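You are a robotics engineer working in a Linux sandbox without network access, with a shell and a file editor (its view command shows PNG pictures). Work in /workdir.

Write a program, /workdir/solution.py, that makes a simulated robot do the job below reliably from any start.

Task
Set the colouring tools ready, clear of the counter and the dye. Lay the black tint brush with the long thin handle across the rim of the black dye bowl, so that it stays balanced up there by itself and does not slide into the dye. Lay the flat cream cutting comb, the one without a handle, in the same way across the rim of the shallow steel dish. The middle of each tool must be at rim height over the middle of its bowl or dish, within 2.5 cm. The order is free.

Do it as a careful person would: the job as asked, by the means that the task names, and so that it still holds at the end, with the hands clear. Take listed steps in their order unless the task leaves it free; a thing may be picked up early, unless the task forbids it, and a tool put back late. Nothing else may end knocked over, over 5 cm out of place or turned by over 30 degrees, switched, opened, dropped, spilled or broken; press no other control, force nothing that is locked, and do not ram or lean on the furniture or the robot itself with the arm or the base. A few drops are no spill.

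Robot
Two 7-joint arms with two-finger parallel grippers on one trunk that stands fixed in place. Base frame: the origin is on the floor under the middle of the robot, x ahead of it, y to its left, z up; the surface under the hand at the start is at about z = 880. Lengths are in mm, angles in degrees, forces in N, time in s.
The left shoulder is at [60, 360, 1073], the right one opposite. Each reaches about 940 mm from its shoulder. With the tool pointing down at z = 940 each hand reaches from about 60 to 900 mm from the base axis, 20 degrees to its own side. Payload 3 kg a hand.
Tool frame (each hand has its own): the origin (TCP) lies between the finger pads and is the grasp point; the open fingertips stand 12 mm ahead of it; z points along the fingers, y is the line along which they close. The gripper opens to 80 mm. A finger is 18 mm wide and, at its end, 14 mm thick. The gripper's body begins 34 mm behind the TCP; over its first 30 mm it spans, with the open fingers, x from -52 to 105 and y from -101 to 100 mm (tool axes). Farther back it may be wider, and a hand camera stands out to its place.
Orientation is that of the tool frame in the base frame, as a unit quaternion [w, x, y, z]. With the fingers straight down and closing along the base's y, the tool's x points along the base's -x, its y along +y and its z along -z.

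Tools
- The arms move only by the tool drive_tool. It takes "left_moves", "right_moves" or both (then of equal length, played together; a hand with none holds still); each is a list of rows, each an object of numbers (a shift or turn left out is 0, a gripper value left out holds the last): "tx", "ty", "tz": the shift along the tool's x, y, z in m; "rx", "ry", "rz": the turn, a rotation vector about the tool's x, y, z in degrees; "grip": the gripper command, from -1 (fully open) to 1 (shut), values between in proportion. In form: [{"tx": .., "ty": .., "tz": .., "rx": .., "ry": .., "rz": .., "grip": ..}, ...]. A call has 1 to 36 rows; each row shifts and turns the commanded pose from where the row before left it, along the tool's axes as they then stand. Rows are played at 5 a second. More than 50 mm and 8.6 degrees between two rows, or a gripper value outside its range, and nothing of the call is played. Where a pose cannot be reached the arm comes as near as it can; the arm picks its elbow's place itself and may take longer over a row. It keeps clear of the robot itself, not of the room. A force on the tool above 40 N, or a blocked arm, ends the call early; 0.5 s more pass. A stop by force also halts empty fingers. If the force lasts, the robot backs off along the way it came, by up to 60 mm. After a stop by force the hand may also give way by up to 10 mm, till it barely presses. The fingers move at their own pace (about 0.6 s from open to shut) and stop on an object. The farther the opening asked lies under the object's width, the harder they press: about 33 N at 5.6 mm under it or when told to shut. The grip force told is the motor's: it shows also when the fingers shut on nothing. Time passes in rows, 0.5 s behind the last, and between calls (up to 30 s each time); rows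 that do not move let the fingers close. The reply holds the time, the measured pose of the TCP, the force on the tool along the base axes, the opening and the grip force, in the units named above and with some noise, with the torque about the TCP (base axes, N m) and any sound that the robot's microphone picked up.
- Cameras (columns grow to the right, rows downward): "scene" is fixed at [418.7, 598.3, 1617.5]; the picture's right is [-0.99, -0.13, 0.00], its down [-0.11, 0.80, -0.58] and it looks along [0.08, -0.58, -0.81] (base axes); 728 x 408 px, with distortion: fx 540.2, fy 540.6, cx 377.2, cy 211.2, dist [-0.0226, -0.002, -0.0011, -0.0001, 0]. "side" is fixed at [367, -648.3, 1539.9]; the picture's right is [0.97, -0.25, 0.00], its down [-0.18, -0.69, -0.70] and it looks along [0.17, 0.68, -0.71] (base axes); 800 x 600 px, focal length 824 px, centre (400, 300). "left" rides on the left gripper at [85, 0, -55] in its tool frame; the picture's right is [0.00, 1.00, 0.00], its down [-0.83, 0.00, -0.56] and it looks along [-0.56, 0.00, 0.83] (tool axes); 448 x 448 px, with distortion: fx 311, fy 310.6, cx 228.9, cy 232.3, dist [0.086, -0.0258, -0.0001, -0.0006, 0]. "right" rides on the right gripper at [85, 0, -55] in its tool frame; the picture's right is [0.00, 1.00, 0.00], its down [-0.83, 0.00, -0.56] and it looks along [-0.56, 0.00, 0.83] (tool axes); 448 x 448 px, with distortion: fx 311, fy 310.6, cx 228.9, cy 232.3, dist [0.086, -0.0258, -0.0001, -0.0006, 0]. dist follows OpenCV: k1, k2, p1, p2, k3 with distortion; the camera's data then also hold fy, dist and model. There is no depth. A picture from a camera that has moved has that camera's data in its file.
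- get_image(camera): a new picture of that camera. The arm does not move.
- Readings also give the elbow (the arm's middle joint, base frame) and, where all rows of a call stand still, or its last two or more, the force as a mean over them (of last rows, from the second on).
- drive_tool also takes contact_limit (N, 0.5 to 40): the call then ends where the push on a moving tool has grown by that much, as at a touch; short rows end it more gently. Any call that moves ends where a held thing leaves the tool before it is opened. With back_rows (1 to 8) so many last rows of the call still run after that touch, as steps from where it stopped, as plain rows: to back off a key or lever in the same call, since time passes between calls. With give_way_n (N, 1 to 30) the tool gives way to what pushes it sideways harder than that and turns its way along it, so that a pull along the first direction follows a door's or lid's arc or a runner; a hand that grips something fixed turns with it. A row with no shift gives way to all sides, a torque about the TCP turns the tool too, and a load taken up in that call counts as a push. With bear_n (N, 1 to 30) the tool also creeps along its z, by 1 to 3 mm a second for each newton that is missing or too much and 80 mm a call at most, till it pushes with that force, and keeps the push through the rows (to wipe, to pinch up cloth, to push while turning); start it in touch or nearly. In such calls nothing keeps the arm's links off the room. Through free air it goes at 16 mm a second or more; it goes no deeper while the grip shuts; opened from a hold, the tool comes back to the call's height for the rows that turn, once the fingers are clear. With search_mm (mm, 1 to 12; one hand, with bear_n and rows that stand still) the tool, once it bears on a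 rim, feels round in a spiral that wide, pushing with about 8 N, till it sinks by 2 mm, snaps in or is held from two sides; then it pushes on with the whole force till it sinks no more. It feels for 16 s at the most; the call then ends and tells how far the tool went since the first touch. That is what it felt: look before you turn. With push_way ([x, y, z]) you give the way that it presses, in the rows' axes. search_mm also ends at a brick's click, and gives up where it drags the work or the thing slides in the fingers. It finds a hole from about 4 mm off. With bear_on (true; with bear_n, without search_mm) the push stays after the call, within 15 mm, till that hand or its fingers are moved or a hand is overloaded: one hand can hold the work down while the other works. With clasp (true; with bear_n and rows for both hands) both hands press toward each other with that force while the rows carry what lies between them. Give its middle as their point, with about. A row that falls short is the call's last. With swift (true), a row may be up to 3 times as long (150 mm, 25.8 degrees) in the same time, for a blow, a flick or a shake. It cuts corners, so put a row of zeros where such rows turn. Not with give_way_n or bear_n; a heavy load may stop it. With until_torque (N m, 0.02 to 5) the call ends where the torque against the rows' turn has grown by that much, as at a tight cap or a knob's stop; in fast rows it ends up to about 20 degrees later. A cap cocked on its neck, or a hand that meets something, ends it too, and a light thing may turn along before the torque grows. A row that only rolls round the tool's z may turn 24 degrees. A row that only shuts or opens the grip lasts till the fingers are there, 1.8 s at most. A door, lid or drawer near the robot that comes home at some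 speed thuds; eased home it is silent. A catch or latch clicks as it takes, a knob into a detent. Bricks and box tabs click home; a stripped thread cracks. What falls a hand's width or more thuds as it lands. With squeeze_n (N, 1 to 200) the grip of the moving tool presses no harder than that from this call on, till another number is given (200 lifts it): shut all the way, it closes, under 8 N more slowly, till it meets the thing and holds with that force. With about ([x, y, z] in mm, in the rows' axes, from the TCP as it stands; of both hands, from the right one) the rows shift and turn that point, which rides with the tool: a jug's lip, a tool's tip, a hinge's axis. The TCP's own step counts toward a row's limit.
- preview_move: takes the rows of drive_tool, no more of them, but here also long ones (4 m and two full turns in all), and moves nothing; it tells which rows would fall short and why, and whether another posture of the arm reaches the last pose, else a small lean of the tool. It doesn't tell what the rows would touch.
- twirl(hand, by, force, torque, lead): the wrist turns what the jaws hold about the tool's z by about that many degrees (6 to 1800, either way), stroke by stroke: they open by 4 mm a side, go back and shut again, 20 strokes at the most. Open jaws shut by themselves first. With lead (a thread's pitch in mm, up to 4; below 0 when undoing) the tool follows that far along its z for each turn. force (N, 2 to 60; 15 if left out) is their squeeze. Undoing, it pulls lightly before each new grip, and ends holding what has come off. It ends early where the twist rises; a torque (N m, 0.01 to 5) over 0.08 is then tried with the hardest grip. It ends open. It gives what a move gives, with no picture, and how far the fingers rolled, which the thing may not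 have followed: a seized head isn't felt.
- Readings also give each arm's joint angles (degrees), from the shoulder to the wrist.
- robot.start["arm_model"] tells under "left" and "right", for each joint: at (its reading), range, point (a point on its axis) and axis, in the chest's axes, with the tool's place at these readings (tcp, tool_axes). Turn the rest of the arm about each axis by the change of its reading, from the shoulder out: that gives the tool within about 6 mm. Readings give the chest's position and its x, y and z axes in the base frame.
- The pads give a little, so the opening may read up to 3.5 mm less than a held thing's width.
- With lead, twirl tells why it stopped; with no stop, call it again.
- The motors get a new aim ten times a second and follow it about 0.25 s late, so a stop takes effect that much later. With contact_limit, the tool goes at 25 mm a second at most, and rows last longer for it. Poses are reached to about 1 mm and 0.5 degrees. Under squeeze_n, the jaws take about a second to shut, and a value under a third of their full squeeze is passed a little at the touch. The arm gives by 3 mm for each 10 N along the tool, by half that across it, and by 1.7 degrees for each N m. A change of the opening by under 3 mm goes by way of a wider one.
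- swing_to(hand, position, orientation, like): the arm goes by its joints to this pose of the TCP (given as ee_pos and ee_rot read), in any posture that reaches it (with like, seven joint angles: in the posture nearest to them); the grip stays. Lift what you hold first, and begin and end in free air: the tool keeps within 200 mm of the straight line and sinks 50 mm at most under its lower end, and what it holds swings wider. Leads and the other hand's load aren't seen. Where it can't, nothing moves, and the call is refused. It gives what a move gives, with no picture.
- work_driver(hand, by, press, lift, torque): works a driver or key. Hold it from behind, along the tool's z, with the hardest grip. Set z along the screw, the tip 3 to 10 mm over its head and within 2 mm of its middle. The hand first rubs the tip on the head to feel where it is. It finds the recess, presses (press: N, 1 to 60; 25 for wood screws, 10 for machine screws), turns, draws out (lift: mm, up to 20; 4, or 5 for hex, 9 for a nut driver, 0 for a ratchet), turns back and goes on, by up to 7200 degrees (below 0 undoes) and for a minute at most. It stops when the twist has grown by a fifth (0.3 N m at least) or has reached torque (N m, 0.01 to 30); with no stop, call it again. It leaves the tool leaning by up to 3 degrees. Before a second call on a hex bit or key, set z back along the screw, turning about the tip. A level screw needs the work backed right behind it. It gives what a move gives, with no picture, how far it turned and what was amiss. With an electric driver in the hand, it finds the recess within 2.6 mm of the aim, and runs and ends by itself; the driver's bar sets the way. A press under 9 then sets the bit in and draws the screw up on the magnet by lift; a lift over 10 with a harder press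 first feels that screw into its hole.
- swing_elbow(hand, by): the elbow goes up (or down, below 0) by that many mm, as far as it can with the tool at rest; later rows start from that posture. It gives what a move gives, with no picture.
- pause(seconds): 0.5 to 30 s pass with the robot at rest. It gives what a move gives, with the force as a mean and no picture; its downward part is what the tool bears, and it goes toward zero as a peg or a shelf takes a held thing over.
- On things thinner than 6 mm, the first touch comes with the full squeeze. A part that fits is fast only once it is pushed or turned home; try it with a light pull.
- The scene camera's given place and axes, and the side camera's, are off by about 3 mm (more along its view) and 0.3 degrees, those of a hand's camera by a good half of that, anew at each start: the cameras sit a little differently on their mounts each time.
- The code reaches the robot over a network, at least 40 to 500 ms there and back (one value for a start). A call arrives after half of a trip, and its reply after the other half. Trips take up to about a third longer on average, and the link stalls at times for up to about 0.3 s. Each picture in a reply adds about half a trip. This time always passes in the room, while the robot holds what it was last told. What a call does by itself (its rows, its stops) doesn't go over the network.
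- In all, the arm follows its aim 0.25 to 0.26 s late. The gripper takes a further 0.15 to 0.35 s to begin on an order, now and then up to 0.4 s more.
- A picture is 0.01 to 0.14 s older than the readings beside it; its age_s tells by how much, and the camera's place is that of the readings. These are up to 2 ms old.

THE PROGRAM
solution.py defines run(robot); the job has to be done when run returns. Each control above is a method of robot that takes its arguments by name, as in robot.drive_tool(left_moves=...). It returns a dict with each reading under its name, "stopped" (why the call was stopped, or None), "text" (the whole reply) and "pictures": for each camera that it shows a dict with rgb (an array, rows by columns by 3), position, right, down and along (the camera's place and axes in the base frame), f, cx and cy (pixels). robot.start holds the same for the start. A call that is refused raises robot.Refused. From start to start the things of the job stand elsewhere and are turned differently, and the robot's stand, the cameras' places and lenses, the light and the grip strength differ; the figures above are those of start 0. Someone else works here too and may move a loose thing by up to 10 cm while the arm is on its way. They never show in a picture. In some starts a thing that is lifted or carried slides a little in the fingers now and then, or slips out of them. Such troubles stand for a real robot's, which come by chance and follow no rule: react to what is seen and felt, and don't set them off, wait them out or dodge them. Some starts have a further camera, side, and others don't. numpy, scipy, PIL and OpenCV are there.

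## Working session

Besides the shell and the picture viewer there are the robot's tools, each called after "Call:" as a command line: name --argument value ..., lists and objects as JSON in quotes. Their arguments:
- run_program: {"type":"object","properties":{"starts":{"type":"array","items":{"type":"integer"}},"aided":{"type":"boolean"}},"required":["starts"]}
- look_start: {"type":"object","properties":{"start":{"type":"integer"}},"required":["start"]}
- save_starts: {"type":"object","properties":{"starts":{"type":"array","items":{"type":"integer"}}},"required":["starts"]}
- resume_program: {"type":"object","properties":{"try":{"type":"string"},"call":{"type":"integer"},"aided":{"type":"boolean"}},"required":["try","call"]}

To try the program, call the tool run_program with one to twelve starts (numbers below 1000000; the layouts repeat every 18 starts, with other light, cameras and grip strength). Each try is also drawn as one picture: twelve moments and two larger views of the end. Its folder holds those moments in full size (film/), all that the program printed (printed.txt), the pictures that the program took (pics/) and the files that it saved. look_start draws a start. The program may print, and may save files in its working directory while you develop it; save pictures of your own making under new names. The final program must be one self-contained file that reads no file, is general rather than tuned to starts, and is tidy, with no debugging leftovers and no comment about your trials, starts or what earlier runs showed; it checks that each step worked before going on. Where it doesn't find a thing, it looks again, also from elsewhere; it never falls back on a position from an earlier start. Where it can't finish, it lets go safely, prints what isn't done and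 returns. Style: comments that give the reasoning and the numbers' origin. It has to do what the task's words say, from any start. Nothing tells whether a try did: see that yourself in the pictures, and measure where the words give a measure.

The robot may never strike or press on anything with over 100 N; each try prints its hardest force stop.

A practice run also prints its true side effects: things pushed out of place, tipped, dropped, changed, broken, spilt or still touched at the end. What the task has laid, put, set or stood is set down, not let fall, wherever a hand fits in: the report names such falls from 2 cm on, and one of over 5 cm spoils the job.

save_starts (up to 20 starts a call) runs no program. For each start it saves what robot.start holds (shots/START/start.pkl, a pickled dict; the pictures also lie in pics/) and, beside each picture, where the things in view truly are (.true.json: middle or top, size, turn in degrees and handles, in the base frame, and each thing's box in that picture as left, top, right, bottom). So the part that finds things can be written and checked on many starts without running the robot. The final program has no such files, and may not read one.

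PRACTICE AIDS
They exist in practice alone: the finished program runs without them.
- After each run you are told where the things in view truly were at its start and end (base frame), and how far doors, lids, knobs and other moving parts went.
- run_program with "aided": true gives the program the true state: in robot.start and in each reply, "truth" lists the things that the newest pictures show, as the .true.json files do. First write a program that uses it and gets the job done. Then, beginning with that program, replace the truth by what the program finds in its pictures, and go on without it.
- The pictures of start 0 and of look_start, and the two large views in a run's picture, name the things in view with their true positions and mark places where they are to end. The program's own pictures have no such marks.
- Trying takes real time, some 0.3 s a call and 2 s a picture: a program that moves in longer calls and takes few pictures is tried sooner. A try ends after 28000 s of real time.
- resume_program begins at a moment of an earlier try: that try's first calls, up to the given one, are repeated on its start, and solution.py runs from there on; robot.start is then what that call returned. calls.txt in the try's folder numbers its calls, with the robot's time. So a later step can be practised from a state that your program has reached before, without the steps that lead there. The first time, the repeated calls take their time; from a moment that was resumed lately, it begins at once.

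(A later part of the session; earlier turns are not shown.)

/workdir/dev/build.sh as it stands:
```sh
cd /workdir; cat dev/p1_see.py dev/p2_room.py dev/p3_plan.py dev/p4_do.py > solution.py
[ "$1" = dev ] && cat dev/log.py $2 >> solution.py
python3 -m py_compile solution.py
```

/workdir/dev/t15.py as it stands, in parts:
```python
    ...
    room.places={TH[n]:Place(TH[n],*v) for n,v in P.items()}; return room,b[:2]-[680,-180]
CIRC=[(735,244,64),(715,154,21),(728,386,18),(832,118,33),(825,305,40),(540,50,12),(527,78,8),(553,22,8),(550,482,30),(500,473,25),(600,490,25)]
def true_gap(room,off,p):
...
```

```bash
cd /workdir; head -60 runs/015_start21/log.txt | cut -c1-200
```

```text
   #1 t88.8 left n1 [479.4, 400.1, 1209.9] F [0.5, -0.2, -0.5] w 79.7 0.0  
   #3 t90.6 right n1 [480.7, -401.0, 1209.9] F [0.3, -0.4, 0.2] w 80.1 0.2  
FOUND #31 10s 6 []
     dye bowl [ 681. -132.  936.] h 0 p 0 score 0.84  [ 680. -130.  908.  -90.    0.]
     steel dish [763.  34. 911.] h 0 p 0 score 0.75  [761.  36. 895. -11.   0.]
     cutting comb [649. 255. 880.] h 99 p 0 score 0.65  [648. 259. 882. -81.   0.]
     tint brush [ 553. -181.  880.] h 271 p 0 score 0.79  [ 550. -180.  884.  -90.    0.]
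PLAN 0.6s None
PLAN 0.6s None
PLAN 5.4s ('left', (-45, 270), 'tilt', -30, -30, ([649., 255., 880.,   9.]), 6, ([572., 296., 880.,   9.]))
   #32 t139.4 left n2 [481.1, 399.7, 1210.9] F [0.4, 0.4, 0.6] w 0.2 27.1  
   #33 t143.6 left n17 [648.0, 209.7, 961.6] F [0.3, 0.4, 0.1] w 0.2 27.1  
   #34 t149.3 left n25 [648.2, 211.2, 912.8] F [-0.1, 0.3, -0.5] w 0.2 26.7  
   #35 t155.3 left n34 [647.4, 210.7, 899.2] F [0.2, -0.1, -0.3] w 0.2 26.4 stopped in row 27 (left hand): TOUCH 
   #36 t156.1 left n1 [647.9, 210.3, 899.6] F [0.1, 0.3, -0.2] w 0.2 27.3  
   #37 t161.6 left n24 [578.9, 248.9, 898.8] F [2.8, -2.2, 11.0] w 0.2 27.0  
   TRUTH #37 cutting comb [580. 297. 882. -81.   0.]
   #38 t163.4 left n6 [577.2, 249.0, 957.7] F [0.9, -0.1, 0.3] w 0.2 27.4  
   #39 t164.3 left n1 [579.4, 249.5, 963.9] F [0.5, -0.3, 0.1] w 0.2 26.8  
   #40 t168.5 left n17 [579.5, 251.5, 1210.8] F [-0.2, -0.4, -0.1] w 0.2 27.5  
   #41 t170.3 left n6 [478.4, 399.6, 1208.7] F [0.9, -0.3, 0.2] w 0.2 27.4  
   #43 t173.5 left n2 [479.2, 399.1, 1209.0] F [-0.4, 1.6, -0.8] w 80.3 0.1  
   #44 t174.4 right n1 [480.3, -398.9, 1209.9] F [-0.2, 0.1, 0.0] w 80.1 0.0  
   #45 t175.2 right n1 [480.3, -398.9, 1209.9] F [0.8, -0.1, 0.3] w 80.1 0.1  
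FOUND #72 10s 6 []
     dye bowl [ 681. -132.  936.] h 0 p 0 score 0.84  [ 680. -130.  908.  -90.    0.]
     steel dish [764.  35. 911.] h 0 p 0 score 0.76  [761.  36. 895. -11.   0.]
     cutting comb [580. 293. 880.] h 98 p 0 score 0.71  [580. 297. 882. -81.   0.]
     tint brush [ 552. -181.  880.] h 271 p 0 score 0.81  [ 550. -180.  884.  -90.    0.]
PLAN 1.6s ('left', (75, 0), 'tilt', 10, 10, ([580., 293., 880.,  98.]), 44, ([ 764.,   35.,  911., -160.]))
VIEW 0.1s [ 714. -385. 1210.   83.  -19.]
   #73 t219.9 right n15 [712.8, -384.9, 1210.8] F [0.9, -0.5, 0.6] w 80.1 0.1  
FITS steel dish True here 0.69 [0. 2.] [('0.25', ([ -4., -32.]))]
   #75 t221.6 left n2 [478.7, 400.6, 1210.1] F [-0.5, 0.3, -0.8] w 53.3 0.0  
   #76 t226.3 left n20 [566.7, 368.8, 957.1] F [-0.1, 0.4, 0.7] w 53.3 0.1  
   #77 t231.8 left n24 [567.8, 367.8, 909.6] F [-0.2, -0.4, -0.5] w 53.3 0.1  
   #78 t237.9 left n34 [568.1, 367.2, 893.7] F [-0.9, 0.2, -0.3] w 53.3 0.1 stopped in row 27 (left hand): TOUCH 
   #79 t238.8 left n1 [568.2, 367.2, 893.7] F [-0.1, -0.7, 0.5] w 53.3 0.1  
   #80 t239.6 left n1 [567.2, 366.6, 894.6] F [0.0, 0.2, 0.2] w 53.3 0.1  
FITS comb True 0.0
   #82 t241.4 left n2 [567.3, 366.7, 894.6] F [0.4, 0.1, -0.3] w 27.5 37.5  
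   TRUTH #82 cutting comb [577. 296. 882. -82.   0.]
   #83 t243.8 left n9 [568.7, 369.0, 965.5] F [-0.1, 0.2, -0.5] w 27.5 37.3  
   TRUTH #83 cutting comb [579. 299. 953. -81.   0.]
   #84 t251.7 left n36 [623.7, -4.6, 967.6] F [0.4, -0.1, -0.7] w 27.4 36.8  
   TRUTH #84 cutting comb [562.  27. 938. 153.  13.]
   #85 t259.3 left n35 [691.0, 7.6, 967.4] F [-0.1, 0.4, -0.8] w 27.4 37.3  
   TRUTH #85 cutting comb [756.  31. 938.  20.  13.]
   #86 t262.6 left n13 [691.4, 7.9, 942.3] F [0.0, 0.7, 1.5] w 27.4 37.4  
   TRUTH #86 cutting comb [757.  32. 920.  20.   7.]
   TRUTH #86 coin dish [762.  36. 897. -11.   3.]
   #87 t269.5 left n34 [692.0, 8.6, 925.2] F [-0.1, 0.5, 2.0] w 28.0 37.1 stopped in row 31 (left hand): TOUCH 
   TRUTH #87 cutting comb [758.  33. 913.  20.   0.]
   TRUTH #87 coin dish [761.  37. 895. -12.   0.]
   #88 t270.4 left n1 [692.0, 8.6, 925.3] F [-0.2, 0.1, 1.2] w 28.0 37.1  
   #89 t271.2 left n1 [692.0, 8.6, 925.3] F [0.2, 0.3, 0.8] w 28.0 37.3  
   #90 t272.1 left n1 [692.1, 8.6, 926.4] F [-0.2, 1.0, -0.4] w 28.0 37.4  
STILL True
   #92 t273.8 left n2 [692.1, 8.5, 926.4] F [-0.4, -0.9, -0.1] w 43.1 0.1  
   #93 t275.7 left n6 [692.3, 8.3, 991.8] F [0.3, -0.2, 0.1] w 43.1 0.0  
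```

View /workdir/runs/015_start21/film.png

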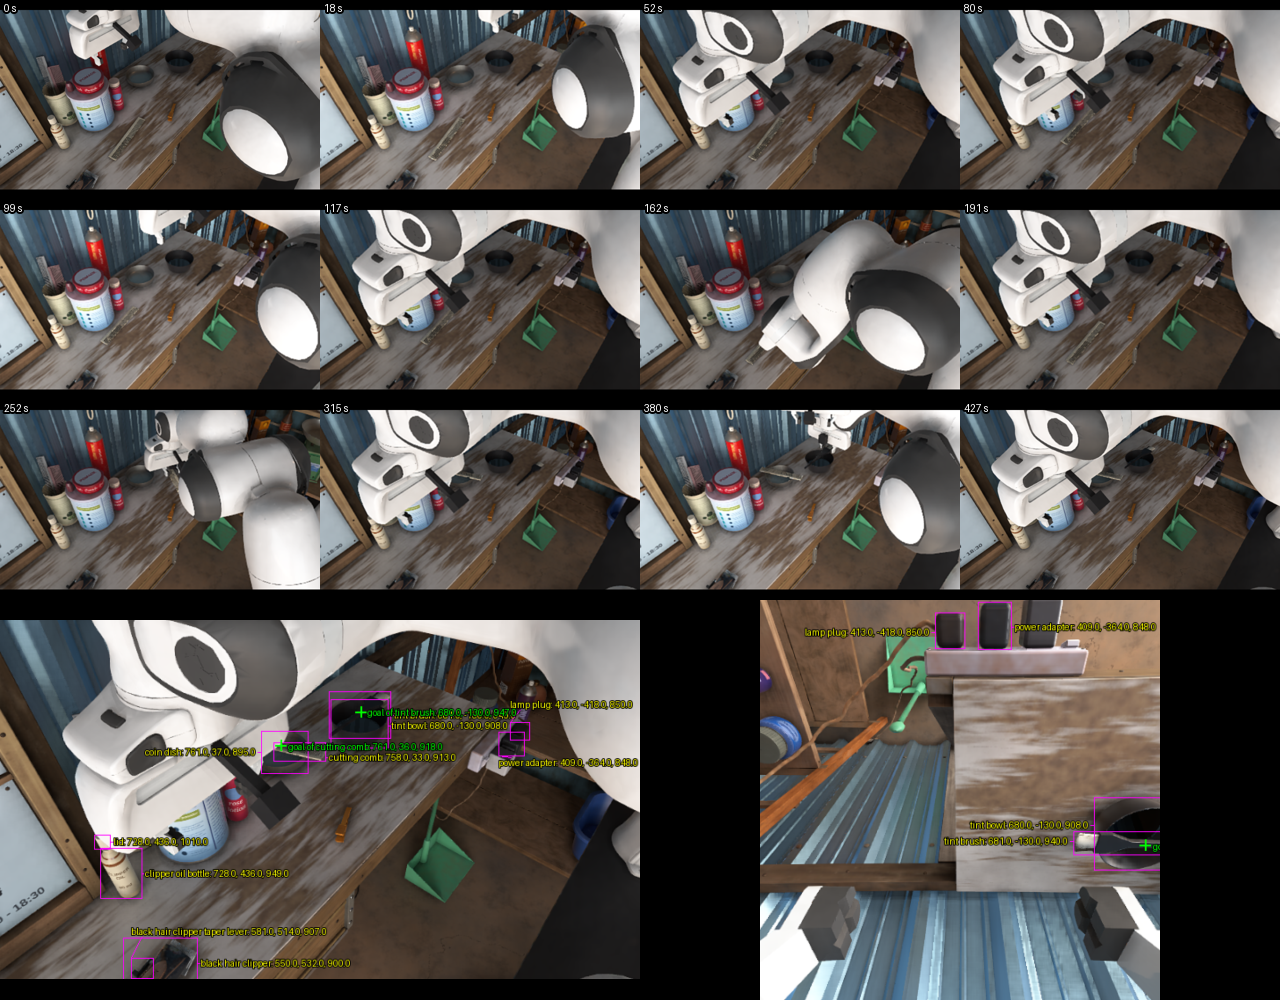

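```bash
cd /workdir; (OMP_NUM_THREADS=1 sh -c 'timeout 280 python3 dev/t15.py 2 3 brush > v/a0.txt 2>&1; timeout 280 python3 dev/t15.py 4 3 dish > v/a2.txt 2>&1' &  OMP_NUM_THREADS=1 sh -c 'timeout 280 python3 dev/t15.py 3 3 bowl > v/a1.txt 2>&1; timeout 280 python3 dev/t15.py 5 3 dish > v/a3.txt 2>&1'; wait); wc -l v/a[0-3].txt; grep -E "NONE|NOG|NOB|Error|SLIDE|OFF" v/a[0-3].txt | cut -c1-260
```

```text
   36 v/a0.txt
   33 v/a1.txt
   36 v/a2.txt
   33 v/a3.txt
  138 total
v/a3.txt:010_start50 [771  43] h-6 g5 |  comb l-75/180/20 y-78>-175 gap24,12 OFF v[ 771 -207   72  -13] 2s | brush r60/180/0 y89>90 gap32,79 v[679  47 -61  -5] 1s
```

```bash
cd /workdir; sed -i 's/(550,482,30),(500,473,25),(600,490,25)/(550,482,30),(555,440,28),(545,525,28)/' dev/t15.py; (OMP_NUM_THREADS=1 timeout 570 python3 dev/t15.py 6 4 comb 22 > v/a0.txt 2>&1 &  OMP_NUM_THREADS=1 timeout 570 python3 dev/t15.py 7 4 comb 22 > v/a1.txt 2>&1; wait); cat v/a0.txt v/a1.txt | grep -c . ; cat v/a0.txt v/a1.txt | grep -c SLIDE;  cat v/a0.txt v/a1.txt | grep -E "NONE|NOG|Error" | cut -c1-200; sh dev/build.sh dev
```

```text
92
48
013_start70 [656 186] h100 g7 |  comb NONE
```

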